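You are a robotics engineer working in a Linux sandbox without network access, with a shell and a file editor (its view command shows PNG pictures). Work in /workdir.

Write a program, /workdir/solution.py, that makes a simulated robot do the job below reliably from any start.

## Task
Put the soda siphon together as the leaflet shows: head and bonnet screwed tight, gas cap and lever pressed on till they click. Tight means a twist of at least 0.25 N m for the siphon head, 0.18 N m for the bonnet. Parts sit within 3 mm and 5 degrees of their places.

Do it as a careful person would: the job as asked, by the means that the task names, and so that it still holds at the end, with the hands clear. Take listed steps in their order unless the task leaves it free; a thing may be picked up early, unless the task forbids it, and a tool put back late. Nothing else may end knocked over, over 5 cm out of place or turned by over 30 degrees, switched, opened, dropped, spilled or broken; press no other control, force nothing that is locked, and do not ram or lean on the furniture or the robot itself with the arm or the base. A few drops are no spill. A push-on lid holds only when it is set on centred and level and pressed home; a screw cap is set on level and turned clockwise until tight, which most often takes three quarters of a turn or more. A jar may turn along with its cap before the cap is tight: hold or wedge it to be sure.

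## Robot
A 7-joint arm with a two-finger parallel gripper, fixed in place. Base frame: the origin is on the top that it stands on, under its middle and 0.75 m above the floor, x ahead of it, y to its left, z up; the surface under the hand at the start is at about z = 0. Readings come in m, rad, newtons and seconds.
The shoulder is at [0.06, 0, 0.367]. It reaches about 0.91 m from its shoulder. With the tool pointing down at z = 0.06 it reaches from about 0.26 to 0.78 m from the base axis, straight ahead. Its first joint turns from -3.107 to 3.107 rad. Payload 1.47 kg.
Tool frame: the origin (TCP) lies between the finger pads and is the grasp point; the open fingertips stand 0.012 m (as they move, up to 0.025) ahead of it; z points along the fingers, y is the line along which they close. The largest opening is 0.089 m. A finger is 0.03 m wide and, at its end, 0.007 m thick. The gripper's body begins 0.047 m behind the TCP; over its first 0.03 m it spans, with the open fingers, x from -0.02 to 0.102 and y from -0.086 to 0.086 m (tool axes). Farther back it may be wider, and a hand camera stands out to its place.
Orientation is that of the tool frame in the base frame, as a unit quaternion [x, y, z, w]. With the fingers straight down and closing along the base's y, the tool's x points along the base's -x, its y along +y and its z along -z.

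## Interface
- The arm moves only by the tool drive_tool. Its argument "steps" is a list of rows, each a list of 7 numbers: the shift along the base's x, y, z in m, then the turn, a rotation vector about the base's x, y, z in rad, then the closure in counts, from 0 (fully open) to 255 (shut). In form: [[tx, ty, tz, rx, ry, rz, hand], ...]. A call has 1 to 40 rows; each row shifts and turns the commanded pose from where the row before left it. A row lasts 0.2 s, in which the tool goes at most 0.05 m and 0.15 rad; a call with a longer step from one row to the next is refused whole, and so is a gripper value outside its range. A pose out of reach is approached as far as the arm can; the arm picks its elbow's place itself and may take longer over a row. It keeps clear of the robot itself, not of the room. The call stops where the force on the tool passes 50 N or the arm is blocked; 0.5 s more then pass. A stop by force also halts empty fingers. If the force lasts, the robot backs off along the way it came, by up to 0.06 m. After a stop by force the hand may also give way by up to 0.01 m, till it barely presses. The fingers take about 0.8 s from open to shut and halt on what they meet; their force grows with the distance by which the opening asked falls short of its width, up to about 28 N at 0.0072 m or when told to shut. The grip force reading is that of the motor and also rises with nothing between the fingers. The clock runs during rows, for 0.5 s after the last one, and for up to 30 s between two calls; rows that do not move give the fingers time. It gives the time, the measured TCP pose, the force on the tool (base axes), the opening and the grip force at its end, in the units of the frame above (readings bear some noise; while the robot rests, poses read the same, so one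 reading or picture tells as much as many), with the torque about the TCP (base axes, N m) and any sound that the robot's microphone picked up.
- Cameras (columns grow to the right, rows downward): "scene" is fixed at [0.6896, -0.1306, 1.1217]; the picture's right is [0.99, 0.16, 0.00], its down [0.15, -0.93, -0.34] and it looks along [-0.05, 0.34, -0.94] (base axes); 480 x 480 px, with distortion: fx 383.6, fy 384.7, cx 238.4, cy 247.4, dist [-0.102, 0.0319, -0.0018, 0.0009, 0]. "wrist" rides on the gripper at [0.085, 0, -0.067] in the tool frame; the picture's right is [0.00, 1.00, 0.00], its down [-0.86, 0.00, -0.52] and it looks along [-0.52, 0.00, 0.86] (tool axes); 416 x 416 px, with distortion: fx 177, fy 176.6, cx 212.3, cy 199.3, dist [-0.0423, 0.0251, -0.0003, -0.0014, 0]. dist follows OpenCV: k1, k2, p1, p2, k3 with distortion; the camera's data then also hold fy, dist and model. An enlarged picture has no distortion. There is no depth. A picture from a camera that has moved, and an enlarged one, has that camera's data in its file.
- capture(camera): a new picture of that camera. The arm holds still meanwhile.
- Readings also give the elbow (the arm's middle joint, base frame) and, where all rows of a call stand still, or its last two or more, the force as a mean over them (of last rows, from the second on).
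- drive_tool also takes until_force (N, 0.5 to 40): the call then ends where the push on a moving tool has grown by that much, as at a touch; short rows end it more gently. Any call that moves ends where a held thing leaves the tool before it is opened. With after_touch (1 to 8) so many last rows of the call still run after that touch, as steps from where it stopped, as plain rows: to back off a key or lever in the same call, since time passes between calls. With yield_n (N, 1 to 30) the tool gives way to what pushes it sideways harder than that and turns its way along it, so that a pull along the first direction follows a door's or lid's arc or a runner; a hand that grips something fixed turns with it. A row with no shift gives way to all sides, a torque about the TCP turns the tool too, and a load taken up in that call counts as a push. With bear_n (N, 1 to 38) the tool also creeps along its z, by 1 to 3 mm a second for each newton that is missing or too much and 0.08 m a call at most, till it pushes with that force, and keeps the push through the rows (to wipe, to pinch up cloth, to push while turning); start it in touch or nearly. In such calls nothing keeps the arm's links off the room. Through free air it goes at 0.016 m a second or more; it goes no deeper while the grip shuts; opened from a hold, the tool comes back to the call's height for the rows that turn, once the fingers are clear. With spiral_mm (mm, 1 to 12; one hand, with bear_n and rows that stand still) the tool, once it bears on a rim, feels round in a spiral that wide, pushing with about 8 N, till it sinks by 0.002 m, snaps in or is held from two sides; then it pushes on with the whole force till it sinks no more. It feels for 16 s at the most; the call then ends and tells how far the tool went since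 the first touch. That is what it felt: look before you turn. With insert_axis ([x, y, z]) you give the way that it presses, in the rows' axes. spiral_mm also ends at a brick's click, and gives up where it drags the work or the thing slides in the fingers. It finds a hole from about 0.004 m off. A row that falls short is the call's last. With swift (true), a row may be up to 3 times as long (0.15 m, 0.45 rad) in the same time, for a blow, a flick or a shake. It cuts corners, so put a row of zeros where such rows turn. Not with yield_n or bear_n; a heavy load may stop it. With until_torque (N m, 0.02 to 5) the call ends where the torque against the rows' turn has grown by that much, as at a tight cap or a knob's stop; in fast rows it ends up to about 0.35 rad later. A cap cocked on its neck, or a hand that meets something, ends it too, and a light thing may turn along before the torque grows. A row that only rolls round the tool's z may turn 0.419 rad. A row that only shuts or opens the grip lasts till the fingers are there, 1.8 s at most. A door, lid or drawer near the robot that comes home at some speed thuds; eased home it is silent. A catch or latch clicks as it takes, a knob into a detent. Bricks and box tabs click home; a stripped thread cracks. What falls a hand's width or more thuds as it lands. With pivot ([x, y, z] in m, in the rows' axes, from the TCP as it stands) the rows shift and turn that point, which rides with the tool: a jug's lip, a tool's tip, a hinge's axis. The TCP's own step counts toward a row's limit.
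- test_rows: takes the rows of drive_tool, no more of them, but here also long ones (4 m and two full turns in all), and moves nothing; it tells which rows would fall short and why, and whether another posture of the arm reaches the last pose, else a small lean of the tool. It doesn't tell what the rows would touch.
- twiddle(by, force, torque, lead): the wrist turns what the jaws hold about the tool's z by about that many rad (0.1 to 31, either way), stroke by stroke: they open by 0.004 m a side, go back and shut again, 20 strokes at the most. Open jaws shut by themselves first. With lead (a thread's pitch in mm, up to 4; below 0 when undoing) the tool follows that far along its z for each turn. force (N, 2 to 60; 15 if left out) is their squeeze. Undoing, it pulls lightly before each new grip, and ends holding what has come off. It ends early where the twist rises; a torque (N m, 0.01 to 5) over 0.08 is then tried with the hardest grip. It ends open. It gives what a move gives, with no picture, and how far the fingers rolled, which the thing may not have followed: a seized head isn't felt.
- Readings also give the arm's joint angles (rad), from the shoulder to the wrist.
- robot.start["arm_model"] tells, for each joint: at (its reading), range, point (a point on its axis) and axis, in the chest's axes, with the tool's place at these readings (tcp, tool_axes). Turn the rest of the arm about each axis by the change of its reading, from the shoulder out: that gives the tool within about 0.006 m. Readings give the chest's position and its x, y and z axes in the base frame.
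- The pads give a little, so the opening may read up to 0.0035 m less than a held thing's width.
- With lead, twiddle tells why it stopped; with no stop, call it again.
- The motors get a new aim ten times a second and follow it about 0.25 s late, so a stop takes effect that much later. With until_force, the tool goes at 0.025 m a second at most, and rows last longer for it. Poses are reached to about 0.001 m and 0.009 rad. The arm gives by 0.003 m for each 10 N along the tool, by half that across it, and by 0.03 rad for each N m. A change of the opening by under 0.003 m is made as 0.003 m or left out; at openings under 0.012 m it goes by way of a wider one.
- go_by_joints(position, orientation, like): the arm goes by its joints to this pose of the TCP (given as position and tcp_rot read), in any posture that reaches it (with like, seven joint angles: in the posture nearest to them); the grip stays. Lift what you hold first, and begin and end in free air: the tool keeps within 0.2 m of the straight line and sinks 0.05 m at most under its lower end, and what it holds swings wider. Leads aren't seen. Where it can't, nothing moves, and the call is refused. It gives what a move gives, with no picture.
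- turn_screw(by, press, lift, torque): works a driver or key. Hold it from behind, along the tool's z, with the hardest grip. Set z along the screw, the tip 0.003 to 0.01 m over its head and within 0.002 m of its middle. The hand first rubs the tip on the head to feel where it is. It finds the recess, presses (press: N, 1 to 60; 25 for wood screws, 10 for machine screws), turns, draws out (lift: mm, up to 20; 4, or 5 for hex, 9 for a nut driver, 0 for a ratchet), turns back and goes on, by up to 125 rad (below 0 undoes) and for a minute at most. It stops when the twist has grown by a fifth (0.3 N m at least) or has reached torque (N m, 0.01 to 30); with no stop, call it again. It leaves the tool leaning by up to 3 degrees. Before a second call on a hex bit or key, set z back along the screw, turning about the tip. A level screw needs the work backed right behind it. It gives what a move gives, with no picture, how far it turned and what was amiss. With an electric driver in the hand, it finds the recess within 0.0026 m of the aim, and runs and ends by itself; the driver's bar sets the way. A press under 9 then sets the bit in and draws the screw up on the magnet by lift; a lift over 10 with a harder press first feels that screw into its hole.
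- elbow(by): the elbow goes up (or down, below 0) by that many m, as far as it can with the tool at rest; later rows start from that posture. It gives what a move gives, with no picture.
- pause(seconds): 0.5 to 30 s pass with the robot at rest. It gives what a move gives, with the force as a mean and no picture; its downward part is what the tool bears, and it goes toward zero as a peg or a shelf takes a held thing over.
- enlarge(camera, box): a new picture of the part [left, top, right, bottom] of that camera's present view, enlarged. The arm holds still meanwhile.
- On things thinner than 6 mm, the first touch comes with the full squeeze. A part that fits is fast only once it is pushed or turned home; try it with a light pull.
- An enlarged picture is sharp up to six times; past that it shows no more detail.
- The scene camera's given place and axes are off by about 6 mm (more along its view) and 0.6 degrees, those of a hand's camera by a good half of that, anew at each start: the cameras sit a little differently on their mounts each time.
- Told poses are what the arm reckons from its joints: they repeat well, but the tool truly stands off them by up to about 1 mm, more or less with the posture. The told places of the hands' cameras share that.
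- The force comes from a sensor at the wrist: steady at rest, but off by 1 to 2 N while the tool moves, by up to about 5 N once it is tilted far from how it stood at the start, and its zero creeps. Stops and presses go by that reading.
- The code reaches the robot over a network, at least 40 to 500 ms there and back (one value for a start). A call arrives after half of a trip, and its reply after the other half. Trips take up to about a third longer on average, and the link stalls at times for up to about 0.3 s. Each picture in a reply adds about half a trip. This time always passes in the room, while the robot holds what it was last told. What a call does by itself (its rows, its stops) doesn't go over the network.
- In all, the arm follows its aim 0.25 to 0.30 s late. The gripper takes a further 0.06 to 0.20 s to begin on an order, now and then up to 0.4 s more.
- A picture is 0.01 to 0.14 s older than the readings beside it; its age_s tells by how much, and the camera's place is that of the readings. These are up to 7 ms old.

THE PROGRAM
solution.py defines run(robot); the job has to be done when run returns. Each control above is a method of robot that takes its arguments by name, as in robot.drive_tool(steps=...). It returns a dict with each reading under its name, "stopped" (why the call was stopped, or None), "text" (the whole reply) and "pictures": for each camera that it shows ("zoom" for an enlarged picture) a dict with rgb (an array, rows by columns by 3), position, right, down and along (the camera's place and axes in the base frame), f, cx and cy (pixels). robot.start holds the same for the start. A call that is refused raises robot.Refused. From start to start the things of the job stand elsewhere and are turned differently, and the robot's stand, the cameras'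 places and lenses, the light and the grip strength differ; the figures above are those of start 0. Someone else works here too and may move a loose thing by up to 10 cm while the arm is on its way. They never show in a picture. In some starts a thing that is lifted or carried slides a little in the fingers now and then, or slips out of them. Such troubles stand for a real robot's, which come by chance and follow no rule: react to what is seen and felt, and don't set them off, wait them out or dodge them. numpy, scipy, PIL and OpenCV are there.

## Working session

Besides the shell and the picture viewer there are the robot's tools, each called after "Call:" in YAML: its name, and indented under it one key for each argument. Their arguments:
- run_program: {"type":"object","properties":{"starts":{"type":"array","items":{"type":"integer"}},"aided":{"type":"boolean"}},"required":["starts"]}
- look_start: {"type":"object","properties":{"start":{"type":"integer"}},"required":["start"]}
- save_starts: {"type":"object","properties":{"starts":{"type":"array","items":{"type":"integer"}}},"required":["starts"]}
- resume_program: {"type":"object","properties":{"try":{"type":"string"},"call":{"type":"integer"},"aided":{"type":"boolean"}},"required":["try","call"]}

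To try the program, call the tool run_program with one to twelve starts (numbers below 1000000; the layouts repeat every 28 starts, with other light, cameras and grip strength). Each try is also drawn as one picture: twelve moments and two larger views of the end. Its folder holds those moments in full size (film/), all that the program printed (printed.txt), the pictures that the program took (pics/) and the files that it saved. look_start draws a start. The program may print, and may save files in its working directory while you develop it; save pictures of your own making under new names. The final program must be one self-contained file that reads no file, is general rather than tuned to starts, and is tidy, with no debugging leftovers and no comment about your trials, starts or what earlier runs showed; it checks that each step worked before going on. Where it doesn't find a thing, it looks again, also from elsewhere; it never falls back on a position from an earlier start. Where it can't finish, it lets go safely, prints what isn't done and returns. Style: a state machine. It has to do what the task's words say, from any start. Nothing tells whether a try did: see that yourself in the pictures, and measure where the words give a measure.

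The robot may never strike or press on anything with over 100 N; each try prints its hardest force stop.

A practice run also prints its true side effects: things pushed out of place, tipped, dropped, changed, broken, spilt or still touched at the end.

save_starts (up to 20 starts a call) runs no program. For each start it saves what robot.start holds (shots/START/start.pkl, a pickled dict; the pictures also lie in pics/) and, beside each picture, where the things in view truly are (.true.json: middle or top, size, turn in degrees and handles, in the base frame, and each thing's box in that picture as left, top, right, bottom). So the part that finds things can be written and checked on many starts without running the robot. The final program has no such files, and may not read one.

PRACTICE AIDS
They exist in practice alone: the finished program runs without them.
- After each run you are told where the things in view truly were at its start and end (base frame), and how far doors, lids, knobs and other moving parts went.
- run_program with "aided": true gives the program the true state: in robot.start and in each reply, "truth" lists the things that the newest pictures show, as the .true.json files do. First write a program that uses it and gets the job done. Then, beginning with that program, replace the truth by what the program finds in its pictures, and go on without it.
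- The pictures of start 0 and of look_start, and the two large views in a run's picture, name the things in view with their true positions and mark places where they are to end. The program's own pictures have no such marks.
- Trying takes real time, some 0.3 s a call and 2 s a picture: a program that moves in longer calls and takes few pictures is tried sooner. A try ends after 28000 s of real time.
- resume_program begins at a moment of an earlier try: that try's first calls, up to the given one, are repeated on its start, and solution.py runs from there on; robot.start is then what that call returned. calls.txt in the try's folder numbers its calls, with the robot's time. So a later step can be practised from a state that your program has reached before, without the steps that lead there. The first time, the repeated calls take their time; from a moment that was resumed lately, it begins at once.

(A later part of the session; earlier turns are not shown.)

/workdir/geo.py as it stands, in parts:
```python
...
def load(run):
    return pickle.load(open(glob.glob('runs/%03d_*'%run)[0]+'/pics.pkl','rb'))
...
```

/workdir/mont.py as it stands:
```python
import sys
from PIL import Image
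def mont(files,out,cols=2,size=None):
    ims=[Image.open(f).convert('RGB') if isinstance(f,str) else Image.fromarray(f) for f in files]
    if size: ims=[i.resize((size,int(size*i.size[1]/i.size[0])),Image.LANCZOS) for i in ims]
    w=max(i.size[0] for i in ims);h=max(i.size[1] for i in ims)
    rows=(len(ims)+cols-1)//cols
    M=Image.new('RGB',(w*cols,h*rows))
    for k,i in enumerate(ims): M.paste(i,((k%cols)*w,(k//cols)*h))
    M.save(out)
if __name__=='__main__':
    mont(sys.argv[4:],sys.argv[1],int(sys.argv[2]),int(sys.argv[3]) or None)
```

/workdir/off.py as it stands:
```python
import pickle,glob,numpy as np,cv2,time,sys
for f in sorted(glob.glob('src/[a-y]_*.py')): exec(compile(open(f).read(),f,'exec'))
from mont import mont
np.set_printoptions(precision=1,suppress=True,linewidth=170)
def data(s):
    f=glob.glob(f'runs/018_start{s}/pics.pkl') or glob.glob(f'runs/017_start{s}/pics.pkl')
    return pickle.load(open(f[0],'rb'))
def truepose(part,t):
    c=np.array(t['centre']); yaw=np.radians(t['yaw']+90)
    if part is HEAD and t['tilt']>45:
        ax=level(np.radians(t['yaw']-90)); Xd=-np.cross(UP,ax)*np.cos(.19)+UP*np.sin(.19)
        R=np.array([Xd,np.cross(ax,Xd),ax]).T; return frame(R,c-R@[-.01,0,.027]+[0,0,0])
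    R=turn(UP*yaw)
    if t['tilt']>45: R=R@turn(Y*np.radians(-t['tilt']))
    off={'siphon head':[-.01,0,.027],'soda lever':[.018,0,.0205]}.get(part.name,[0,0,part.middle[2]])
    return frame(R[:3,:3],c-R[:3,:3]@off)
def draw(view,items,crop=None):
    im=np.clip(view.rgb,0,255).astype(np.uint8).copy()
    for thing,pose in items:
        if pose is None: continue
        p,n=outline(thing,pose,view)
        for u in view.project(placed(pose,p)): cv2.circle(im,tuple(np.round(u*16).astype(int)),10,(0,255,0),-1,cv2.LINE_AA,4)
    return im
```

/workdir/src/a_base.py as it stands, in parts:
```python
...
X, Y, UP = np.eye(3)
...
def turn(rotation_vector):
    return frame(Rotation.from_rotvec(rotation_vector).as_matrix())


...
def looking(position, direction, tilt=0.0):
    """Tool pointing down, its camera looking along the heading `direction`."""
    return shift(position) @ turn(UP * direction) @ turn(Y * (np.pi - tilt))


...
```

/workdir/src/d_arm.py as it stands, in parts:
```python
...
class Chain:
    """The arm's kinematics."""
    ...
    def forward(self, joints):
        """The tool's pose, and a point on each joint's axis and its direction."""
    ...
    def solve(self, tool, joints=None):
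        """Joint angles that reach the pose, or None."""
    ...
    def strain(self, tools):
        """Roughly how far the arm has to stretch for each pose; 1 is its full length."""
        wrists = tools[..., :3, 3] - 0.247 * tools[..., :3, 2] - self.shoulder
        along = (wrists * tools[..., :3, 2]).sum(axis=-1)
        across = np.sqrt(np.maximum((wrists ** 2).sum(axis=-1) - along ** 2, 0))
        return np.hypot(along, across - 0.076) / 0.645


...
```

Call:
run_program:
  starts: [3,1,4]
  aided: true

```text
start 3: the program ran to its end; ended at 1281 s after 598 calls; force stops 0; side effects: none; picture: runs/019_start3/film.png
truly, at the start (base frame, m): riser tube middle [0.256, 0.459, 0.101], turned -6.0 degrees; neck seal middle [0.499, 0.179, 0.004], turned 87.0 degrees; valve spring middle [0.456, 0.197, 0.011], turned 117.0 degrees; valve pin middle [0.335, 0.212, 0.021], turned -62.0 degrees; siphon head middle [0.643, 0.377, 0.02], turned 133.0 degrees; bonnet middle [0.589, 0.176, 0.014], turned 131.0 degrees; gas cap middle [0.57, 0.231, 0.008], turned 82.0 degrees; soda lever middle [0.735, 0.252, 0.02], turned 65.0 degrees; siphon bottle middle [0.45, 0.295, 0.088], turned 0.0 degrees; peg board middle [0.309, 0.439, 0.084], turned -6.0 degrees
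truly, at the end (base frame, m): valve pin middle [0.45, 0.295, 0.22], turned -121.0 degrees; siphon head middle [0.459, 0.296, 0.182], turned 96.0 degrees; bonnet middle [0.45, 0.295, 0.212], turned -34.0 degrees; gas cap middle [0.659, 0.213, 0.008], turned 73.0 degrees; soda lever middle [0.735, 0.252, 0.02], turned 65.0 degrees; siphon bottle middle [0.45, 0.295, 0.088], turned -1.0 degrees; leaflet middle [0.8, 0.579, 0.133], turned 8.0 degrees
 True part z 201.7 tool [450.6 295.  238.2] F [-1.2 -0.1  0.7]
[427 t=783] screw bonnet
    roll 5.70 q7 2.782 part z 200.5 F [-3.  -1.3  8.9] T [-0.05, 0.2, 0.04] 
    grip 30.8 27.7 F [0.5 1.  0.1]
    roll 5.60 q7 2.759 part z 199.0 F [-3.2  1.3  8.3] T [-0.02, 0.23, 0.01] 
    grip 30.8 27.2 F [ 0.4 -0.9  0. ]
    roll 5.61 q7 2.773 part z 198.0 F [ 0.3 -2.8  7.5] T [-0.25, 0.01, 0.04] 
    grip 30.4 26.7 F [-0.1  0.3  0.1]
    roll 5.61 q7 -0.504 part z 197.5 F [-0.6 -0.7  0.4] T [-0.13, 0.13, -0.03] stopped in row 7: the torque grew by the amount asked; the c
[479 t=926] let_go bonnet
[482 t=930] check bonnet
    check siphon head sup 0.62 moved [-0.2  0.2  0.1] yaw -1.8 err [1.3 0.6 0.7] lean 0.0/0 yaw -0.1
    check bonnet sup 0.93 moved [-0.1  0.1 -0.7] yaw -0.4 err [ 0.2  0.5 -0.2] lean 0.1/0
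[486 t=937] locate gas cap
    located sup 0.81  err [0.8 0.3 1.1] lean 0.1/0
[491 t=947] plan gas cap
PLAN (gas cap): there is no way to take it
[491 t=947] recover gas cap
[492 t=978] locate gas cap
[492 t=978] survey gas cap
    gas cap [659.6 214.1] e1 | soda lever [734.7 253.3] e2
[508 t=992] locate gas cap
    located sup 0.82  err [0.7 0.1 0.8] lean 0.0/0
[512 t=1007] plan gas cap
PLAN (gas cap): there is no way to take it
[512 t=1007] recover gas cap
[513 t=1038] locate gas cap
[513 t=1038] survey gas cap
    gas cap [659.5 214.1] e1 | soda lever [734.7 253.3] e2
[529 t=1052] locate gas cap
    located sup 0.82  err [0.6 0.2 0.9] lean 0.1/0
[533 t=1067] plan gas cap
PLAN (gas cap): there is no way to take it
[533 t=1067] recover gas cap
[534 t=1098] locate gas cap
[534 t=1098] survey gas cap
    gas cap [659.5 214.2] e1 | soda lever [734.6 253.4] e2
[550 t=1112] locate gas cap
    located sup 0.81  err [0.7 0.  0.9] lean 0.1/0
[554 t=1126] plan gas cap
PLAN (gas cap): there is no way to take it
[554 t=1126] recover gas cap
[555 t=1158] locate gas cap
[555 t=1158] survey gas cap
    gas cap [659.5 214.1] e1 | soda lever [734.7 253.4] e2
[571 t=1172] locate gas cap
    located sup 0.81  err [0.8 0.2 1.1] lean 0.1/0
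[575 t=1187] plan gas cap
PLAN (gas cap): there is no way to take it
[575 t=1187] recover gas cap
[576 t=1218] locate gas cap
[576 t=1218] survey gas cap
    gas cap [659.4 214.2] e1 | soda lever [734.5 253.4] e2
[592 t=1233] locate gas cap
    located sup 0.82  err [0.6 0.3 0.8] lean 0.1/0
[596 t=1250] plan gas cap
PLAN (gas cap): there is no way to take it
[596 t=1250] recover gas cap
Not done: gas cap, soda lever
calls 597 t=1281 cpu 396

start 1: the program ran to its end; ended at 969 s after 688 calls; force stops 0; side effects: none; picture: runs/019_start1/film.png
truly, at the start (base frame, m): riser tube middle [0.69, -0.37, 0.101], turned -164.0 degrees; neck seal middle [0.373, -0.443, 0.004], turned -144.0 degrees; valve spring middle [0.723, -0.232, 0.011], turned 90.0 degrees; valve pin middle [0.342, -0.18, 0.021], turned -112.0 degrees; siphon head middle [0.271, -0.337, 0.02], turned 83.0 degrees; bonnet middle [0.42, -0.17, 0.014], turned 51.0 degrees; gas cap middle [0.448, -0.064, 0.008], turned 107.0 degrees; soda lever middle [0.091, -0.306, 0.02], turned -136.0 degrees; siphon bottle middle [0.45, -0.295, 0.088], turned 180.0 degrees
truly, at the end (base frame, m): riser tube middle [0.45, -0.295, 0.104], turned -179.0 degrees; neck seal middle [0.45, -0.295, 0.178], turned 21.0 degrees; valve spring middle [0.723, -0.232, 0.011], turned 90.0 degrees; valve pin middle [0.342, -0.18, 0.021], turned -112.0 degrees; siphon head middle [-0.147, -0.176, 0.02], turned 85.0 degrees; bonnet middle [0.42, -0.17, 0.014], turned 51.0 degrees; gas cap middle [0.448, -0.064, 0.008], turned 107.0 degrees; soda lever middle [0.091, -0.306, 0.02], turned -136.0 degrees; siphon bottle middle [0.45, -0.295, 0.088], turned -180.0 degrees; leaflet middle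 [0.134, -0.608, 0.133], turned -178.0 degrees
76] let_go neck seal
[225 t=380] check neck seal
    check neck seal sup 0.86 moved [-1.1 -0.2  0.5] yaw 0.1 err [0.1 0.4 0.5] lean 0.0/0
[229 t=387] locate siphon head
    located sup 0.67  err [0.6 1.3 0.7] lean 90.3/90 yaw -0.2
[233 t=394] plan siphon head
    tilt 48>45 width 21.6 final False goal [ -54.7 -382.8    0. ]
[233 t=394] pick siphon head
    pre-grasp sup 0.88 moved [ 0.9 -0.8  0.1] err [1.5 0.5 0.8] lean 90.3/90 yaw -0.7
    grip 21.3 27.4 F [-0.2 -0.1  0.5]
[244 t=412] set_down siphon head
    held sups [0.52, 0.33, 0.28] open 20.8 moved [0.1 0.4 0.6] before: err [2.5 0.2 0.2] lean 0.1/2 yaw -2.0 after: err [2.6 0.7 0.8] lean 0.9/2 yaw -2.0
    touch False part z 180.4 tool [ -45.1 -366.6  243.8] F [ 0.7 -0.7 -0.8]
      heard thud at call 259
[261 t=455] locate siphon head
The siphon head is not where it was seen; looking for it.
    located sup 0.00  
[266 t=466] survey siphon head
    siphon head NONE | valve spring [ 723.4 -231. ] e1 | valve pin [ 341.7 -180.6] e1 | bonnet [ 419.6 -170.2] e0 | gas cap [446.8 -64.1] e1 | soda lever [  90.2 -306.9] e1
SURVEY (siphon head): it is not to be seen
[363 t=573] recover siphon head
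[364 t=578] locate siphon head
[364 t=578] survey siphon head
    siphon head NONE | valve spring [ 723.  -231.2] e1 | valve pin [ 341.4 -180.5] e1 | bonnet [ 419.4 -170.2] e1 | gas cap [446.6 -64.2] e1 | soda lever [  90.1 -306.6] e1
SURVEY (siphon head): it is not to be seen
[444 t=673] recover siphon head
[445 t=676] locate siphon head
[445 t=676] survey siphon head
    siphon head NONE | valve spring [ 723.3 -231.2] e1 | valve pin [ 341.6 -180.8] e1 | bonnet [ 419.4 -170.3] e1 | gas cap [446.5 -64.3] e1 | soda lever [  90. -307.] e1
SURVEY (siphon head): it is not to be seen
[525 t=767] recover siphon head
[526 t=773] locate siphon head
[526 t=773] survey siphon head
    siphon head NONE | valve spring [ 722.9 -231.1] e1 | valve pin [ 341.6 -180.6] e1 | bonnet [ 419.6 -170.3] e0 | gas cap [446.8 -64.1] e1 | soda lever [  90.2 -306.8] e1
SURVEY (siphon head): it is not to be seen
[606 t=864] recover siphon head
[607 t=870] locate siphon head
[607 t=870] survey siphon head
    siphon head NONE | valve spring [ 723.5 -230.7] e1 | valve pin [ 341.5 -180.4] e1 | bonnet [ 419.6 -170.1] e0 | gas cap [446.8 -64. ] e1 | soda lever [  90.  -306.6] e1
SURVEY (siphon head): it is not to be seen
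[687 t=964] recover siphon head
Not done: siphon head, valve spring, valve pin, bonnet, gas cap, soda lever
calls 688 t=969 cpu 179

start 4: the program ran to its end; ended at 1173 s after 495 calls; force stops 0; side effects: none; picture: runs/019_start4/film.png
truly, at the start (base frame, m): riser tube middle [0.656, -0.268, 0.101], turned -152.0 degrees; neck seal middle [0.464, -0.287, 0.004], turned 104.0 degrees; valve spring middle [0.587, -0.422, 0.011], turned 158.0 degrees; valve pin middle [0.583, -0.154, 0.021], turned -125.0 degrees; siphon head middle [0.013, -0.325, 0.02], turned 116.0 degrees; bonnet middle [0.211, -0.434, 0.014], turned -157.0 degrees; gas cap middle [0.484, -0.175, 0.008], turned 168.0 degrees; soda lever middle [0.121, -0.364, 0.02], turned 27.0 degrees; siphon bottle middle [0.35, -0.295, 0.088], turned 180.0 degrees
truly, at the end (base frame, m): siphon head middle [0.352, -0.304, 0.182], turned 18.0 degrees; gas cap middle [0.484, -0.175, 0.008], turned 168.0 degrees; soda lever middle [0.121, -0.364, 0.02], turned 27.0 degrees; siphon bottle middle [0.35, -0.295, 0.088], turned 179.0 degrees; peg board middle [0.6, -0.281, 0.084], turned -152.0 degrees
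 348.5 -294.5  239. ] F [-0.4  0.9  0.6]
[323 t=660] screw bonnet
    roll 5.70 q7 2.861 part z 203.6 F [-3.5  2.2  9.5] T [0.12, 0.11, 0.02] 
    grip 30.8 27.7 F [1.  0.6 0. ]
    roll 5.69 q7 2.829 part z 202.3 F [-0.1  3.1  7. ] T [-0.02, 0.05, 0.02] 
    grip 30.8 27.5 F [0.8 0.3 0. ]
    roll 5.68 q7 2.841 part z 201.0 F [-2.4  2.1  9.8] T [0.01, 0.13, 0.03] 
    grip 30.8 27.8 F [0.3 0.  0.6]
    roll 5.69 q7 -0.653 part z 200.1 F [-1.2  0.4  0.3] T [-0.07, 0.01, -0.05] stopped in row 5: the torque grew by the amount asked; the c
[377 t=809] let_go bonnet
[380 t=813] check bonnet
    check siphon head sup 0.26 moved [-0.   0.   0.1] yaw 0.7 err [-1.3 -1.3  0.2] lean 0.0/0 yaw -10.9
    check bonnet sup 0.93 moved [-0.   0.4  0.1] yaw -0.6 err [-0.3 -0.3  0.6] lean 0.1/0
[384 t=820] locate gas cap
    located sup 0.84  err [ 0.1 -0.2  1. ] lean 0.1/0
[388 t=829] plan gas cap
PLAN (gas cap): there is no way to take it
[388 t=829] recover gas cap
[389 t=861] locate gas cap
[389 t=861] survey gas cap
    gas cap [ 484.6 -175.9] e1 | soda lever [ 119.6 -362.8] e2
[405 t=876] locate gas cap
    located sup 0.84  err [ 0.3 -0.1  0.9] lean 0.1/0
[409 t=891] plan gas cap
PLAN (gas cap): there is no way to take it
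[409 t=891] recover gas cap
[410 t=923] locate gas cap
[410 t=923] survey gas cap
    gas cap [ 484.8 -175.8] e1 | soda lever [ 119.6 -362.7] e2
[426 t=937] locate gas cap
    located sup 0.81  err [ 0.1 -0.3  1.5] lean 0.1/0
[430 t=955] plan gas cap
PLAN (gas cap): there is no way to take it
[430 t=955] recover gas cap
[431 t=986] locate gas cap
[431 t=986] survey gas cap
    gas cap [ 484.8 -175.8] e1 | soda lever [ 120.  -362.4] e2
[447 t=1001] locate gas cap
    located sup 0.83  err [ 0.3 -0.1  0.7] lean 0.1/0
[451 t=1016] plan gas cap
PLAN (gas cap): there is no way to take it
[451 t=1016] recover gas cap
[452 t=1048] locate gas cap
[452 t=1048] survey gas cap
    gas cap [ 484.8 -175.9] e1 | soda lever [ 119.8 -362.8] e2
[468 t=1063] locate gas cap
    located sup 0.84  err [0.3 0.  0.8] lean 0.1/0
[472 t=1078] plan gas cap
PLAN (gas cap): there is no way to take it
[472 t=1078] recover gas cap
[473 t=1109] locate gas cap
[473 t=1109] survey gas cap
    gas cap [ 484.7 -176. ] e1 | soda lever [ 119.5 -362.6] e2
[489 t=1124] locate gas cap
    located sup 0.85  err [ 0.3 -0.2  0.8] lean 0.1/0
[493 t=1141] plan gas cap
PLAN (gas cap): there is no way to take it
[493 t=1141] recover gas cap
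Not done: gas cap, soda lever
calls 494 t=1172 cpu 367
```

```bash
cd /workdir && sed -n '1,/plan gas cap/p' runs/019_start3/printed.txt | cut -c1-200; ls runs/019_start3
```

```text
[0 t=0] find_bottle riser tube
[12 t=24] survey riser tube
    riser tube [257.7 457.8] e2 | neck seal [499.8 180.2] e1 | siphon head [643.6 377.6] e1 | valve spring [457.2 198.5] e2 | valve pin [336.5 213.1] e2 | bonnet [588.8 177.9] e2 | gas cap [569.5 232.
[28 t=38] prepare riser tube
    bore [450.4 295.3 170. ] [0.45, 0.295, 0.088] mount [-1.3  2.5  0.7  1.8  1.8 -0. ] early []
[36 t=67] locate riser tube
    located sup 0.83 moved [-1.6  1.7 -0.2] err [0.1 0.4 0.1] lean 0.0/0
[40 t=87] plan riser tube
    tilt 0>0 width 12.0 final True goal [450.4 295.3  21. ]
[40 t=87] pick riser tube
    pre-grasp sup 0.71 moved [-0.1  0.  -0.1] err [-0.   0.5  0.1] lean 0.0/0
    grip 12.0 18.0 F [0.  0.3 0.2]
[47 t=100] place riser tube
    held sups [0.66, 0.65, 0.38] open 12.0 moved [ 0.1  0.1 -0.5] before: err [ 0.3 -0.  -0.4] lean 0.2/0 after: err [ 0.5  0.  -0.9] lean 0.2/0
    touch True part z 20.7 tool [450.4 295.4 201.6] F [-0.1 -0.2  0.5]
[59 t=132] let_go riser tube
[62 t=137] check riser tube
    check riser tube sup 0.88 moved [-0.   0.4  0.8] yaw 0.6 err [ 0.5 -0.3  0.8] lean 0.1/0
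[66 t=143] locate neck seal
    located sup 0.80  err [0.7 0.2 0.5] lean 0.0/0
[70 t=152] plan neck seal
    tilt 0>0 width 26.0 final True goal [450.5 295.8 174. ]
[70 t=152] pick neck seal
    pre-grasp sup 0.79 moved [-0.2 -0.7 -0.1] err [ 0.5 -0.5  0.4] lean 0.0/0
    grip 24.4 1.2 F [0.1 0.  0.2]
[86 t=175] place neck seal
PLACE (neck seal): a move was cut short (the held thing left the tool; the commanded pose is now the measured one)
[89 t=180] recover neck seal
[89 t=180] set_down neck seal
    held sups [0.09, 0.11, 0.08] open 23.6 moved [-0.   0.2 -3.8] before: err [ -40.3 -176.6   27. ] lean 0.1/180 after: err [ -40.3 -176.4   23.2] lean 0.1/180
SET_DOWN (neck seal): it has slipped out of the fingers
[93 t=185] recover neck seal
[96 t=190] locate neck seal
[96 t=190] survey neck seal
    neck seal [540.3 356.6] e1 | siphon head [643.3 377.8] e1 | valve spring [457.  197.9] e1 | valve pin [336.1 212.7] e1 | bonnet [589.4 177.3] e1 | gas cap [659.5 214.3] e1 | soda lever [734.5 253.
[112 t=206] locate neck seal
    located sup 0.76  err [0.6 0.3 1. ] lean 0.1/180
[117 t=231] plan neck seal
    tilt 0>0 width 26.0 final False goal [482.4  67.3   0. ]
[117 t=231] pick neck seal
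    pre-grasp sup 0.65 moved [ 0.4 -0.1 -0.2] err [1.  0.2 0.8] lean 0.1/180
    grip 24.4 1.4 F [0.1 0.  0.1]
[126 t=248] set_down neck seal
    held sups [0.5, 0.5, 0.39] open 24.4 moved [ 0.1 -0.3 -2.8] before: err [0.4 0.7 1.9] lean 0.3/180 after: err [ 0.5  0.4 -0.9] lean 0.6/180
    touch True part z -2.1 tool [482.3  75.5  27.3] F [0.3 0.3 0.2]
[141 t=268] locate neck seal
    located sup 0.78  err [0.5 0.  1.2] lean 0.0/180
[145 t=275] plan neck seal
    tilt 0>0 width 26.0 final True goal [450.5 295.8 174. ]
[145 t=275] pick neck seal
    pre-grasp sup 0.57 moved [ 0.4 -0.2 -0.3] err [ 1.  -0.2  0.9] lean 0.1/180
    grip 24.4 0.9 F [0.  0.1 0. ]
[152 t=286] place neck seal
    held sups [0.57, 0.57, 0.38] open 24.4 moved [-0.  -0.3 -2.2] before: err [1.  0.1 1.6] lean 0.4/180 after: err [ 1.  -0.2 -0.6] lean 0.6/180
    touch True part z 172.0 tool [451.  296.7 201.6] F [ 0.   0.  -0.1]
[160 t=298] let_go neck seal
[163 t=302] check neck seal
    check neck seal sup 0.67 moved [ 0.2 -0.   0.2] yaw 1.1 err [ 0.2 -0.1  0.2] lean 0.0/180
[167 t=308] locate siphon head
    located sup 0.75  err [-0.1  0.9  0.5] lean 89.1/90 yaw -0.2
[172 t=317] plan siphon head
    tilt 11>11 width 43.6 final False goal [104.3 364.4  21.8]
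[172 t=317] pick siphon head
    pre-grasp sup 0.70 moved [ 0.1 -0.4 -0.1] err [0.1 0.5 0.3] lean 89.1/90 yaw -0.3
    grip 44.0 28.0 F [0.  0.1 0.3]
[186 t=347] set_down siphon head
    held sups [0.6, 0.65, 0.27] open 44.0 moved [-0.1 -0.9 -1.8] before: err [-0.6  1.2  0.9] lean 90.0/91 yaw 6.6 after: err [-0.7  0.3 -0.9] lean 90.0/91 yaw 6.6
    touch True part z 20.5 tool [101.3 365.7  38. ] F [ 0.3 -0.2  0.4]
[195 t=363] locate siphon head
    located sup 0.65  err [-0.9  0.4  0.2] lean 89.7/90 yaw 0.1
[199 t=371] plan siphon head
    tilt 30>60 width 21.6 final False goal [ 66.3 523.8   0. ]
[199 t=371] pick siphon head
    pre-grasp sup 0.80 moved [ 0.2  0.1 -0.3] err [-0.8  0.5 -0.1] lean 89.5/90 yaw 0.5
    grip 21.2 27.0 F [-0.3 -0.1  0.3]
[215 t=393] set_down siphon head
SET_DOWN (siphon head): it found no way there; nothing moved
[216 t=395] recover siphon head
[216 t=395] set_down siphon head
    held sups [0.47, 0.52, 0.33] open 21.2 moved [-0.1 -0.2 -1.6] before: err [-0.9  0.5  0.1] lean 89.7/90 yaw 1.1 after: err [-1.   0.2 -1.5] lean 89.6/90 yaw 1.0
    touch True part z 20.7 tool [ 90.  428.3  35.8] F [-0.2 -0.2  0. ]
[224 t=406] locate siphon head
    located sup 0.65  err [-1.2  0.9  0.3] lean 89.7/90 yaw 0.2
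[228 t=413] plan siphon head
    tilt 30>60 width 21.6 final False goal [490.3  71.8   0. ]
[228 t=413] pick siphon head
    pre-grasp sup 0.78 moved [-0.1  0.4 -0.3] err [-1.3  1.4 -0. ] lean 89.5/90 yaw 0.6
    grip 21.2 26.9 F [-0.1  0.1 -0.1]
[239 t=432] set_down siphon head
    held sups [0.24, 0.29, 0.31] open 21.2 moved [-0.2  0.1 -5.9] before: err [ 1.2 -1.3  0.1] lean 0.2/1 yaw -0.2 after: err [ 0.9 -1.2 -5.8] lean 0.3/1 yaw -0.2
    touch False part z -4.3 tool [499.4  63.1  66.3] F [-0.1  0.  -0.9]
[254 t=454] locate siphon head
    located sup 0.67  err [-0.2 -0.6  2.3] lean 0.2/0 yaw 0.5
[258 t=462] plan siphon head
    tilt 0>0 width 43.6 final True goal [450.4 295.3 157. ]
[258 t=462] pick siphon head
    pre-grasp sup 0.69 moved [-1.1 -1.  -0.2] err [-1.3 -1.6  2.1] lean 0.2/0 yaw 0.5
    grip 44.0 27.7 F [0.  0.1 0.1]
[264 t=474] place siphon head
    held sups [0.37, 0.57, 0.56] open 43.6 moved [ 0.2 -0.1 -4.4] before: err [-0.4 -0.6  3.1] lean 0.2/1 yaw 5.4 after: err [-0.2 -0.7 -1.3] lean 0.9/1 yaw 5.4
    touch True part z 161.1 tool [450.  295.  201.2] F [-0.2  0.6  1.1]
[271 t=491] screw siphon head
    roll 5.70 q7 2.695 part z 158.0 F [-1.9 -2.   5.7] T [-0.05, 0.09, 0.05] 
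    grip 43.6 27.9 F [-0.9  0.3  0. ]
    roll 3.22 q7 2.719 part z 156.5 F [-1.2  0.2  5.6] T [0.06, 0.38, 0.04] 
    grip 43.6 27.4 F [-0.2 -1.7  2.5]
    roll 3.17 q7 2.71 part z 155.2 F [ 0.2 -2.1  5.1] T [-0.05, 0.14, 0.05] 
    grip 43.6 27.4 F [-0.5 -0.3  0.2]
    roll 3.16 q7 2.698 part z 153.8 F [-0.3 -2.   4.2] T [-0.04, 0.25, 0.04] 
    grip 43.6 27.4 F [-0.1 -0.1  0.1]
    roll 3.14 q7 0.302 part z 153.5 F [ 0.3 -0.2 -0.1] T [-0.06, 0.14, 0.03] stopped in row 14: the torque grew by the amount asked; the 
[329 t=633] let_go siphon head
[332 t=637] check siphon head
    check siphon head sup 0.78 moved [ 0.4 -0.8  0.9] yaw -5.0 err [1.5 0.4 0.7] lean 0.1/0 yaw -0.4
[336 t=644] locate valve spring
    located sup 0.62  err [0.4 0.1 1.3] lean 0.2/0
[340 t=651] plan valve spring
    tilt 0>0 width 11.6 final True goal [450.6 295.  197. ]
[340 t=651] pick valve spring
    pre-grasp sup 0.60 moved [-0.   1.1 -0. ] err [0.4 1.2 1.2] lean 0.1/0
    grip 11.6 18.2 F [-0.2  0.   0.1]
[350 t=665] place valve spring
    held sups [0.62, 0.6, 0.47] open 11.6 moved [-0.   0.1 -1.5] before: err [0.2 0.  1.8] lean 0.2/0 after: err [0.2 0.1 0.3] lean 0.3/0
    touch False part z 197.6 tool [450.6 288.5 238.2] F [0.3 0.6 0. ]
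[363 t=682] let_go valve spring
[366 t=686] check valve spring
    check siphon head sup 0.82 moved [-0.  -0.   0.4] yaw 0.1 err [1.5 0.4 0.2] lean 0.0/0 yaw -0.3
    check valve spring sup 0.81 moved [0.3 0.3 0.2] yaw -0.4 err [ 0.3 -0.3  0.2] lean 0.0/0
[370 t=692] locate valve pin
    located sup 0.73  err [0.2 0.4 1.1] lean 0.1/0
[375 t=701] plan valve pin
    tilt 0>0 width 6.8 final True goal [450.3 294.7 199. ]
[375 t=701] pick valve pin
    pre-grasp sup 0.88 moved [ 0.1 -0.  -0.1] err [0.3 0.4 1. ] lean 0.1/0
    grip 6.8 27.8 F [0.1 0.  0.1]
[384 t=716] place valve pin
    held sups [0.52, 0.52, 0.39] open 6.8 moved [-0.1  0.3 -1.4] before: err [ 0.3 -0.1  1.1] lean 0.1/0 after: err [ 0.2  0.1 -0.3] lean 0.8/0
    touch True part z 198.6 tool [450.  294.8 249.7] F [-0.1  0.   0.8]
[397 t=734] let_go valve pin
[400 t=738] check valve pin
    check siphon head sup 0.72 moved [-0.1  0.   0.4] yaw -0.0 err [1.5 0.4 0.6] lean 0.0/0 yaw -0.3
    check valve pin sup 0.94 moved [ 0.1 -0.4 -0.2] yaw 0.3 err [ 0.1  0.5 -0.2] lean 0.1/0
[404 t=744] locate bonnet
    located sup 0.84  err [0.5 0.3 0.9] lean 0.3/0
[408 t=751] plan bonnet
    tilt 0>0 width 30.8 final True goal [450.5 295.1 199. ]
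[408 t=751] pick bonnet
    pre-grasp sup 0.85 moved [ 0.7 -0.1 -0.3] err [1.1 0.2 0.6] lean 0.3/0
    grip 30.8 27.7 F [ 0.1 -0.1  0. ]
[415 t=763] place bonnet
    held sups [0.84, 0.84, 0.84] open 30.8 moved [ 0.4  0.  -2.8] before: err [0.  0.6 1.8] lean 0.2/0 after: err [ 0.4  0.6 -1. ] lean 0.4/0
    touch True part z 201.7 tool [450.6 295.  238.2] F [-1.2 -0.1  0.7]
[427 t=783] screw bonnet
    roll 5.70 q7 2.782 part z 200.5 F [-3.  -1.3  8.9] T [-0.05, 0.2, 0.04] 
    grip 30.8 27.7 F [0.5 1.  0.1]
    roll 5.60 q7 2.759 part z 199.0 F [-3.2  1.3  8.3] T [-0.02, 0.23, 0.01] 
    grip 30.8 27.2 F [ 0.4 -0.9  0. ]
    roll 5.61 q7 2.773 part z 198.0 F [ 0.3 -2.8  7.5] T [-0.25, 0.01, 0.04] 
    grip 30.4 26.7 F [-0.1  0.3  0.1]
    roll 5.61 q7 -0.504 part z 197.5 F [-0.6 -0.7  0.4] T [-0.13, 0.13, -0.03] stopped in row 7: the torque grew by the amount asked; the c
[479 t=926] let_go bonnet
[482 t=930] check bonnet
    check siphon head sup 0.62 moved [-0.2  0.2  0.1] yaw -1.8 err [1.3 0.6 0.7] lean 0.0/0 yaw -0.1
    check bonnet sup 0.93 moved [-0.1  0.1 -0.7] yaw -0.4 err [ 0.2  0.5 -0.2] lean 0.1/0
[486 t=937] locate gas cap
    located sup 0.81  err [0.8 0.3 1.1] lean 0.1/0
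[491 t=947] plan gas cap
calls.txt
film
film.png
pics
printed.txt
solution.py
```

```bash
cd /workdir && sed -n '1,/locate siphon head/p' runs/019_start1/printed.txt | cut -c1-200 | grep -v '^\[' ; echo ======; sed -n '1,/screw bonnet/p' runs/019_start4/printed.txt | cut -c1-200 | grep -v '^\['
```

```text
    riser tube [ 693.9 -370.9] e4 | neck seal [ 371.2 -444.5] e2 | siphon head [ 268.9 -337.7] e2 | valve spring [ 727.2 -230.7] e4 | valve pin [ 340.1 -178.7] e2 | bonnet [ 419.1 -168.6] e2 | gas cap
    bore [ 449.8 -294.7  170. ] [0.45, -0.295, 0.088] mount [-0.8 -0.6  3.2 -6.8  3.5  0.8] early []
    located sup 0.81 moved [-2.9  0.3  0.4] err [ 1.  -0.6  0.6] lean 0.0/0
    tilt 15>15 width 12.0 final True goal [ 449.8 -294.7   21. ]
    pre-grasp sup 0.92 moved [-1.1  0.6  0.2] err [-0.1  0.   0.8] lean 0.0/0
    grip 12.0 19.1 F [0.2 0.  0.1]
    held sups [0.68, 0.52, 0.42] open 12.0 moved [-0.4  0.1  2.3] before: err [ 0.6 -0.   0.4] lean 0.1/0 after: err [0.2 0.1 2.7] lean 0.0/0
    touch True part z 23.9 tool [ 446.  -291.2  204.4] F [-0.2  0.1  0.5]
    check riser tube sup 0.80 moved [-0.9 -0.2  0.3] yaw 0.6 err [-0.6  0.1  0.3] lean 0.0/0
    located sup 0.88  err [-0.5  0.7  0.5] lean 0.1/0
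    tilt 0>0 width 26.0 final True goal [ 449.4 -295.   174. ]
    pre-grasp sup 0.95 moved [-0.1 -0.1 -0.1] err [-0.6  0.6  0.5] lean 0.1/0
    grip 23.5 3.5 F [ 0.  -0.1  0.2]
    held sups [0.73, 0.75, 0.47] open 23.5 moved [ 0.5  0.1 -1. ] before: err [0.2 0.1 0.7] lean 0.2/0 after: err [ 0.6  0.2 -0.3] lean 0.4/0
    touch True part z 184.1 tool [ 449.4 -294.7  212.8] F [-0.1 -0.2  0.1]
    touch True part z 183.8 tool [ 450.9 -294.8  212.5] F [ 0.1  0.  -0.2]
    touch True part z 183.9 tool [ 450.5 -294.4  212.6] F [0.  0.  0.2]
    touch True part z 178.2 tool [ 448.  -294.9  206.9] F [0.4 0.  0.1]
    touch True part z 182.8 tool [ 447.6 -295.3  211.5] F [ 0.1 -0.1  0.4]
    touch True part z 183.8 tool [ 448.7 -295.7  212.5] F [ 0.   0.2 -0.1]
    touch True part z 183.8 tool [ 449.6 -296.   212.5] F [-0.2  0.2 -0.2]
    touch True part z 183.2 tool [ 451.9 -294.7  211.9] F [ 0.   0.3 -0.1]
    touch True part z 183.3 tool [ 451.7 -293.3  212. ] F [ 0.2 -0.1 -0.1]
    touch True part z 183.1 tool [ 449.8 -293.1  211.8] F [ 0.2 -0.1  0.1]
    touch True part z 184.4 tool [ 447.8 -292.9  213.1] F [ 0.1  0.1 -0.2]
    touch True part z 182.9 tool [ 447.1 -294.3  211.6] F [ 0.1  0.  -0.1]
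    touch True part z 181.8 tool [ 447.8 -296.7  210.5] F [ 0.  -0.2  0.1]
    touch True part z 181.6 tool [ 448.2 -297.2  210.3] F [-0.2  0.   0.5]
    touch True part z 184.0 tool [ 449.4 -298.   212.7] F [0.2 0.  0.3]
    touch True part z 185.6 tool [ 451.  -297.   214.3] F [0.  0.  0.5]
PLACE (neck seal): it does not go on
    held sups [0.44, 0.49, 0.38] open 25.5 moved [ 0.  -0.1 -1. ] before: err [-0.5  0.1 -3.6] lean 0.2/25 after: err [-0.5 -0.  -4.6] lean 0.3/25
    touch True part z 0.2 tool [ 372.4 -442.1   29.9] F [0.  0.  0.1]
    located sup 0.86  err [-0.4  0.5  0.4] lean 0.0/0
    tilt 0>0 width 26.0 final True goal [ 449.4 -295.   174. ]
    pre-grasp sup 0.90 moved [-0.  -0.1 -0. ] err [-0.4  0.4  0.4] lean 0.0/0
    grip 24.5 0.8 F [0. 0. 0.]
    held sups [0.89, 0.9, 0.49] open 24.5 moved [ 0.5 -0.1 -0.3] before: err [0.  0.2 0. ] lean 0.1/0 after: err [ 0.5  0.1 -0.2] lean 0.4/0
    touch True part z 178.7 tool [ 449.2 -294.8  205.9] F [ 0.3  0.  -0.1]
    touch True part z 173.8 tool [ 450.4 -294.5  201. ] F [-0.1  0.1  0. ]
    check neck seal sup 0.86 moved [-1.1 -0.2  0.5] yaw 0.1 err [0.1 0.4 0.5] lean 0.0/0
======
    riser tube [ 653.1 -269.5] e3 | neck seal [ 462.7 -287.4] e1 | siphon head [  15.9 -322.6] e4 | valve spring [ 585.  -421.6] e2 | valve pin [ 582.4 -155.4] e1 | bonnet [ 211.7 -431.1] e3 | gas cap
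    bore [ 349.8 -295.1  170. ] [0.35, -0.295, 0.088] mount [ 2.   1.5 -1.3  1.7 -2.3  0.6] early []
    located sup 0.91 moved [2.4 1.1 0.2] err [-0.6 -0.4  0.5] lean 0.0/0
    tilt 0>0 width 12.0 final True goal [ 349.8 -295.1   21. ]
    pre-grasp sup 0.82 moved [-0.3  0.  -0. ] err [-0.9 -0.3  0.5] lean 0.1/0
    grip 11.6 21.6 F [ 0.   0.1 -0.1]
    held sups [0.64, 0.67, 0.48] open 11.6 moved [-0.1  0.6 -3. ] before: err [ 0.1 -0.4  2.8] lean 0.3/1 after: err [-0.   0.2 -0.2] lean 0.7/1
    touch True part z 21.3 tool [ 350.2 -294.7  204.5] F [0.  0.4 1. ]
    check riser tube sup 0.89 moved [-0.5  0.1  0.6] yaw 0.6 err [-0.1  0.5  0.6] lean 0.0/0
    located sup 0.81  err [-0.2 -0.   0.7] lean 0.1/0
    tilt 0>0 width 26.0 final True goal [ 349.8 -294.6  174. ]
    pre-grasp sup 0.85 moved [ 0.1 -0.  -0.2] err [-0.1 -0.1  0.5] lean 0.1/0
    grip 24.3 2.0 F [ 0.   0.3 -0.1]
    held sups [0.5, 0.53, 0.35] open 24.3 moved [-0.5  0.2 -1.1] before: err [-0.5  0.1  0.4] lean 0.5/0 after: err [-1.   0.3 -0.7] lean 0.5/0
    touch True part z 173.1 tool [ 350.3 -294.9  202.2] F [-0.2  0.   0.5]
    check neck seal sup 0.86 moved [0.4 0.2 0.3] yaw 0.9 err [0.2 0.2 0.3] lean 0.0/0
    located sup 0.70  err [0.3 1.6 0.5] lean 89.6/90 yaw -0.9
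    tilt 30>60 width 21.6 final False goal [ 359.3 -451.     0. ]
    pre-grasp sup 0.87 moved [ 0.6 -0.2 -0.1] err [0.9 1.5 0.4] lean 89.5/90 yaw -1.2
    grip 21.3 27.6 F [-0.2 -0.1 -0.1]
SET_DOWN (siphon head): it found no way there; nothing moved
    held sups [0.64, 0.24, 0.3] open 21.3 moved [ 0.1 -0.  -0.3] before: err [0.3 2.  0.4] lean 89.6/90 yaw -0.9 after: err [0.4 2.  0. ] lean 89.3/90 yaw -1.0
    touch True part z 21.7 tool [  51.4 -318.1   34.6] F [0.3 0.3 0.3]
    located sup 0.70  err [0.1 1.8 0.9] lean 89.7/90 yaw -0.9
    tilt 30>60 width 21.6 final False goal [457.8 -34.4   0. ]
    pre-grasp sup 0.88 moved [ 0.8 -0.1 -0.2] err [0.9 1.7 0.7] lean 89.5/90 yaw -1.0
    grip 21.3 27.3 F [ 0.  -0.1  0.3]
    held sups [0.59, 0.35, 0.3] open 20.8 moved [-0.9  0.9  1.1] before: err [ 0.  -1.4  0.8] lean 0.1/0 yaw 1.0 after: err [-0.8 -0.5  1.9] lean 1.6/0 yaw 0.8
    touch True part z 2.1 tool [466.9 -43.   66.4] F [ 0.1  0.  -0.7]
    located sup 0.61  err [-1.1 -0.2  1.8] lean 0.2/0 yaw -0.8
    tilt 0>0 width 43.6 final True goal [ 349.8 -295.1  157. ]
    pre-grasp sup 0.83 moved [-0.3 -0.3 -0.1] err [-1.4 -0.5  1.7] lean 0.1/0 yaw -0.6
    grip 44.0 27.4 F [-0.1  0.1  0.1]
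    held sups [0.77, 0.78, 0.5] open 44.0 moved [-0.1 -0.1 -2. ] before: err [-1.   0.8  2.3] lean 0.5/0 yaw -1.1 after: err [-1.2  0.8  0.4] lean 1.0/0 yaw -0.9
    touch True part z 162.5 tool [ 349.8 -294.5  200.5] F [-0.1  1.3  0.9]
    roll 5.70 q7 2.85 part z 159.6 F [ 1.6 -0.7  5.6] T [0.06, 0.03, 0.04] 
    grip 44.0 21.9 F [-0.3 -0.8  0. ]
    roll 3.16 q7 2.864 part z 157.9 F [0.5 0.6 5.7] T [0.03, 0.11, 0.04] 
    grip 44.0 22.2 F [-0.4 -0.8 -0.1]
    roll 3.14 q7 2.822 part z 156.5 F [-1.4  0.5  2.9] T [-0.06, 0.04, -0.05] 
    grip 44.0 27.8 F [0.3 1.  0.2]
    roll 3.17 q7 2.855 part z 155.2 F [-1.4  1.9  5.9] T [-0.03, -0.13, 0.02] 
    grip 44.0 22.3 F [0.3 1.4 0.5]
    roll 3.18 q7 0.522 part z 154.8 F [-0.7  0.3  0.6] T [-0.19, 0.0, -0.03] stopped in row 20: the torque grew by the amount asked; the 
    check siphon head sup 0.49 moved [-0.4  1.6  0.1] yaw -1.5 err [-2.  -1.4 -0.1] lean 0.2/0 yaw -13.8
    located sup 0.55  err [-0.6 -0.3  1. ] lean 0.2/0
    tilt 0>0 width 11.6 final True goal [ 349.5 -295.5  197. ]
    pre-grasp sup 0.69 moved [ 0.2 -0.1 -0. ] err [-0.4 -0.5  0.9] lean 0.2/0
    grip 12.4 16.5 F [-0.1  0.1  0. ]
    held sups [0.62, 0.67, 0.61] open 12.4 moved [ 0.1  0.1 -2.9] before: err [0.1 0.1 0.8] lean 0.2/0 after: err [ 0.2  0.2 -2.1] lean 0.2/0
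    touch False part z 196.5 tool [ 349.7 -295.3  238.1] F [0.2 0.1 0.1]
    check siphon head sup 0.47 moved [-0.   0.1  0.2] yaw -0.1 err [-2.1 -1.3 -0. ] lean 0.0/0 yaw -13.9
    check valve spring sup 0.75 moved [-0.8  0.6 -0.2] yaw -0.2 err [-0.3 -0.2 -0.2] lean 0.1/0
    located sup 0.68  err [-0.2 -0.3  1.4] lean 0.2/0
    tilt 0>0 width 6.8 final True goal [ 349.7 -295.2  199. ]
    pre-grasp sup 0.93 moved [ 0.3 -0.1 -0. ] err [ 0.1 -0.5  1.3] lean 0.2/0
    grip 6.7 28.3 F [ 0.1 -0.1 -0.1]
    held sups [0.59, 0.6, 0.36] open 6.7 moved [ 0.   0.1 -0.9] before: err [-0.1 -0.3  1.4] lean 0.1/0 after: err [-0.1 -0.2  0.5] lean 0.1/0
    touch True part z 199.6 tool [ 350.4 -295.8  250.8] F [0.1 0.3 0.7]
    check siphon head sup 0.41 moved [-0.1 -0.   0.1] yaw -0.6 err [-2.2 -1.3  0.1] lean 0.0/0 yaw -14.5
    check valve pin sup 0.95 moved [-0.2 -0.1  0.1] yaw 1.4 err [0.3 0.2 0.1] lean 0.0/0
    located sup 0.83  err [-0.4  0.9  1. ] lean 0.2/0
    tilt 0>0 width 30.8 final True goal [ 349.5 -295.5  199. ]
    pre-grasp sup 0.86 moved [-0.1 -0.2  0.1] err [-0.4  0.7  1. ] lean 0.2/0
    grip 30.8 27.8 F [-0.2 -0.2  0.2]
    held sups [0.92, 0.94, 0.33] open 30.8 moved [ 0.1 -0.2 -0.7] before: err [-0.5  0.6  0.7] lean 0.1/0 after: err [-0.4  0.4 -0.1] lean 0.6/0
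    touch True part z 203.7 tool [ 348.5 -294.5  239. ] F [-0.4  0.9  0.6]
```

```bash
cd /workdir && sed -n 244,262p runs/019_start1/calls.txt; cat > solution.py <<'E'
import numpy as np
def run(robot):
    print(robot.start['text'])
    h=255*(1-.0136/.0888)
    print(robot.test_rows(steps=[[0,0,-.02,0,0,0,h]]*12)['text'])
    for i in range(3):
        r=robot.drive_tool(steps=[[0,0,-.02,0,0,0,h]]*3); print(r['text'])
E
```

```text
244 412.2 s drive_tool
245 413.6 s drive_tool
246 415.4 s drive_tool
247 421.6 s go_by_joints
248 423.1 s drive_tool
249 423.4 s enlarge
250 424.5 s drive_tool
251 425.5 s drive_tool
252 426.4 s drive_tool
253 427.4 s drive_tool
254 428.4 s drive_tool
255 429.3 s drive_tool
256 438.7 s drive_tool
257 447.4 s drive_tool
258 451.5 s drive_tool
259 452.9 s drive_tool
260 453.8 s drive_tool
261 455.4 s drive_tool
262 457.6 s drive_tool
```

View /workdir/runs/019_start1/film.png

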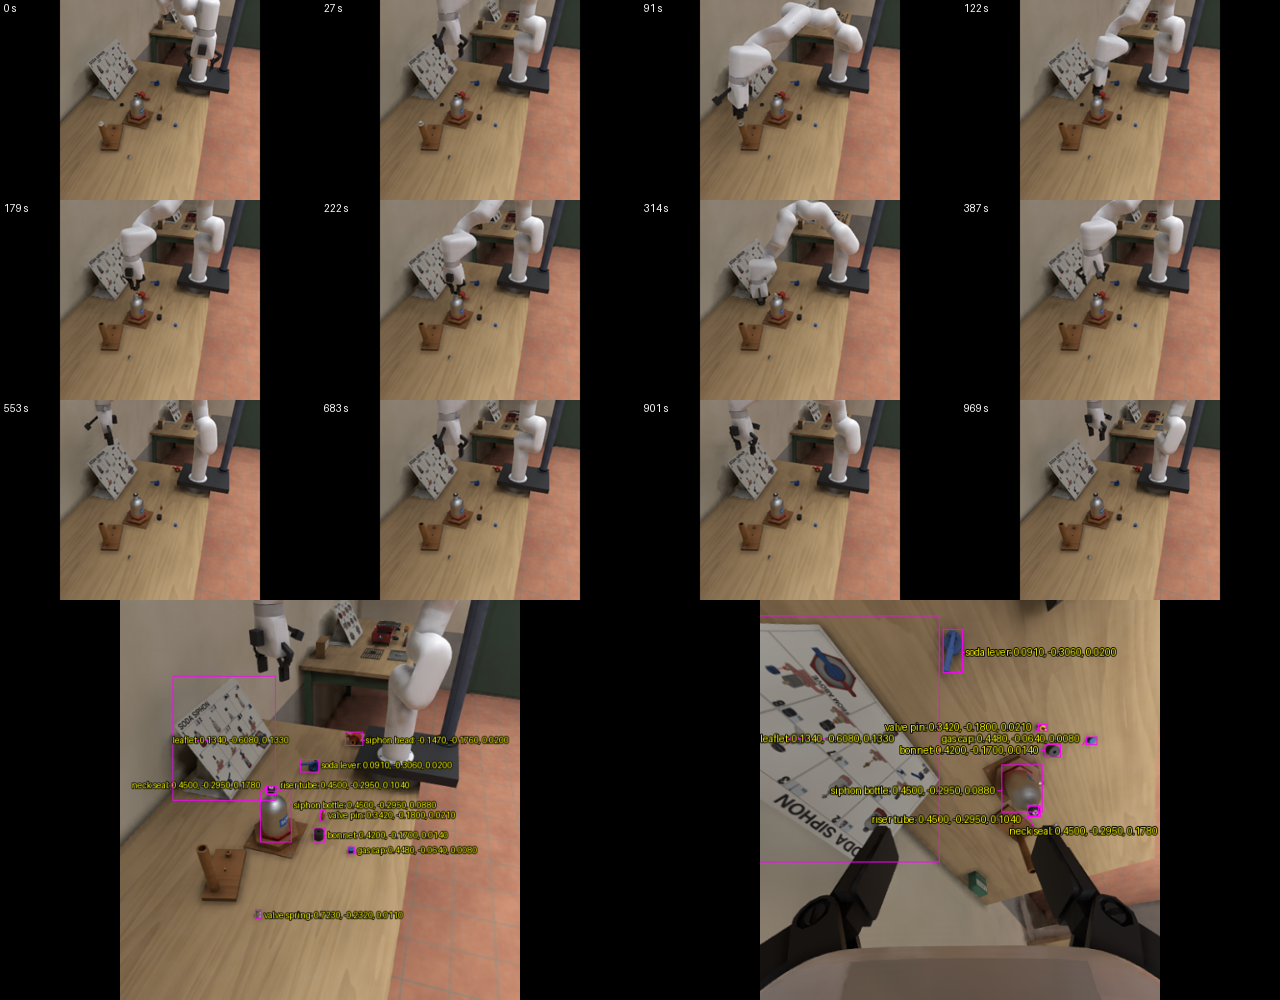

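Call:
resume_program:
  try: "019_start1"
  call: 249
  aided: true

```text
start 1: the program ran to its end; ended at 427 s after 4 calls; force stops 0; side effects: sif head is still touched; picture: runs/020_start1/film.png
truly, at the start (base frame, m): riser tube middle [0.69, -0.37, 0.101], turned -164.0 degrees; neck seal middle [0.373, -0.443, 0.004], turned -144.0 degrees; valve spring middle [0.723, -0.232, 0.011], turned 90.0 degrees; valve pin middle [0.342, -0.18, 0.021], turned -112.0 degrees; siphon head middle [0.271, -0.337, 0.02], turned 83.0 degrees; bonnet middle [0.42, -0.17, 0.014], turned 51.0 degrees; gas cap middle [0.448, -0.064, 0.008], turned 107.0 degrees; soda lever middle [0.091, -0.306, 0.02], turned -136.0 degrees; siphon bottle middle [0.45, -0.295, 0.088], turned 180.0 degrees
truly, at the end (base frame, m): riser tube middle [0.45, -0.295, 0.104], turned -179.0 degrees; neck seal middle [0.45, -0.295, 0.178], turned 21.0 degrees; valve spring middle [0.723, -0.232, 0.011], turned 90.0 degrees; valve pin middle [0.342, -0.18, 0.021], turned -112.0 degrees; siphon head middle [-0.052, -0.391, 0.214], turned 32.0 degrees; bonnet middle [0.42, -0.17, 0.014], turned 51.0 degrees; gas cap middle [0.448, -0.064, 0.008], turned 107.0 degrees; soda lever middle [0.091, -0.306, 0.02], turned -136.0 degrees; leaflet middle [0.134, -0.608, 0.133], turned -178.0 degrees
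2.10 times; it has an f, cx and cy of its own
would fall short: row 1, 2, 3, 4, 5, 6, 7, 8, 9, 10, 11, 12 (row 1: the arm would meet the robot's body; short by 0.02 m and 0.0 rad; another posture of the arm reaches the last pose)
time: 424.7
position: [-0.045, -0.3658, 0.2516]
tcp_rot: [0.799, 0.463, -0.333, 0.191]
contact_force: [-1.0, -0.4, -1.1]
ft_torque: [0.02, -0.1, 0.05]
opening: 0.0208
grip_force: 27.0
joint angles: [-2.745, -0.586, 0.813, 3.028, -0.738, -0.361, -2.091]
elbow: [0.1971, 0.0161, 0.6308]
out of reach, approached as far as the arm can: row 1 (row 1: the arm would meet the robot's body; short by 0.02 m and 0.0 rad)
joints allow a turn about the tool's z of: [0.0, -1.396]
chest position: [-0.0001, 0.0, 0.3672]
chest axes: [[1.0, 0.0, 0.0], [0.0, 1.0, 0.0], [0.0, 0.0, 1.0]]
time: 425.6
position: [-0.045, -0.3658, 0.2516]
tcp_rot: [0.799, 0.463, -0.333, 0.191]
contact_force: [-1.2, -0.3, -1.1]
ft_torque: [0.02, -0.12, 0.08]
opening: 0.0208
grip_force: 26.4
joint angles: [-2.745, -0.586, 0.813, 3.028, -0.738, -0.361, -2.091]
elbow: [0.1971, 0.0161, 0.6308]
out of reach, approached as far as the arm can: row 1 (row 1: the arm would meet the robot's body; short by 0.02 m and 0.0 rad)
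joints allow a turn about the tool's z of: [0.0, -1.396]
chest position: [-0.0001, 0.0, 0.3672]
chest axes: [[1.0, 0.0, 0.0], [0.0, 1.0, 0.0], [0.0, 0.0, 1.0]]
time: 426.6
position: [-0.045, -0.3658, 0.2516]
tcp_rot: [0.799, 0.463, -0.333, 0.191]
contact_force: [-1.2, -0.4, -1.0]
ft_torque: [0.03, -0.11, 0.07]
opening: 0.0208
grip_force: 26.3
joint angles: [-2.745, -0.586, 0.813, 3.028, -0.738, -0.361, -2.091]
elbow: [0.1971, 0.0161, 0.6308]
out of reach, approached as far as the arm can: row 1 (row 1: the arm would meet the robot's body; short by 0.02 m and 0.0 rad)
joints allow a turn about the tool's z of: [0.0, -1.396]
chest position: [-0.0001, 0.0, 0.3672]
chest axes: [[1.0, 0.0, 0.0], [0.0, 1.0, 0.0], [0.0, 0.0, 1.0]]
```

```bash
cd /workdir && python3 - <<'E'
from off import *
np.set_printoptions(precision=2)
ch=Chain(pickle.load(open('shots/1/start.pkl','rb')))
for p,t in (((.26,0,.06),0),((.26,0,.2),0),((.28,0,.3),0),((.34,0,.42),0),((.34,0,.2),0),((.4,0,.06),.8),((.45,0,.06),1.05),((.5,0,.06),1.05),((.5,0,.25),1.05),((.44,0,.25),.8)):
    T=looking(p,0.0,t)@turn(UP*np.pi); q=ch.solve(T); print(p,t,q,ch.strain(T))
q=np.array([-2.745, -0.586, 0.813, 3.028, -0.738, -0.361, -2.091]); T,P,A=ch.forward(q); print(ch.strain(T),P, ch.solve(T))
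E
```

```text
(0.26, 0, 0.06) 0 None 0.21384588913285305
(0.26, 0, 0.2) 0 None 0.22874838090250796
(0.28, 0, 0.3) 0 [-0.   -0.94  0.    2.83  0.    1.25 -0.  ] 0.35723853912436
(0.34, 0, 0.42) 0 [-0.   -0.69  0.    2.37  0.    1.46 -0.  ] 0.5622947181319241
(0.34, 0, 0.2) 0 [-0.   -0.45  0.    2.87  0.    0.72 -0.  ] 0.3397608182486174
(0.4, 0, 0.06) 0.8 [-0.    0.97 -0.    2.87  0.   -1.5  -0.  ] 0.3398583373224334
(0.45, 0, 0.06) 1.05 None 0.3787017074067815
(0.5, 0, 0.06) 1.05 [-0.    1.1   0.    2.55  0.   -1.55 -0.  ] 0.4480872412485226
(0.5, 0, 0.25) 1.05 [-0.    0.17 -0.    2.94  0.   -1.02 -0.  ] 0.3061088077744943
(0.44, 0, 0.25) 0.8 None 0.2325019936749702
0.2441684843185915 [[ 0.06  0.    0.37]
 [ 0.06  0.    0.37]
 [ 0.21  0.06  0.61]
 [ 0.2   0.02  0.63]
 [-0.   -0.16  0.4 ]
 [-0.   -0.16  0.4 ]
 [ 0.01 -0.27  0.36]] [-2.01 -0.38  0.05  2.78 -2.09  0.09 -0.95]
```

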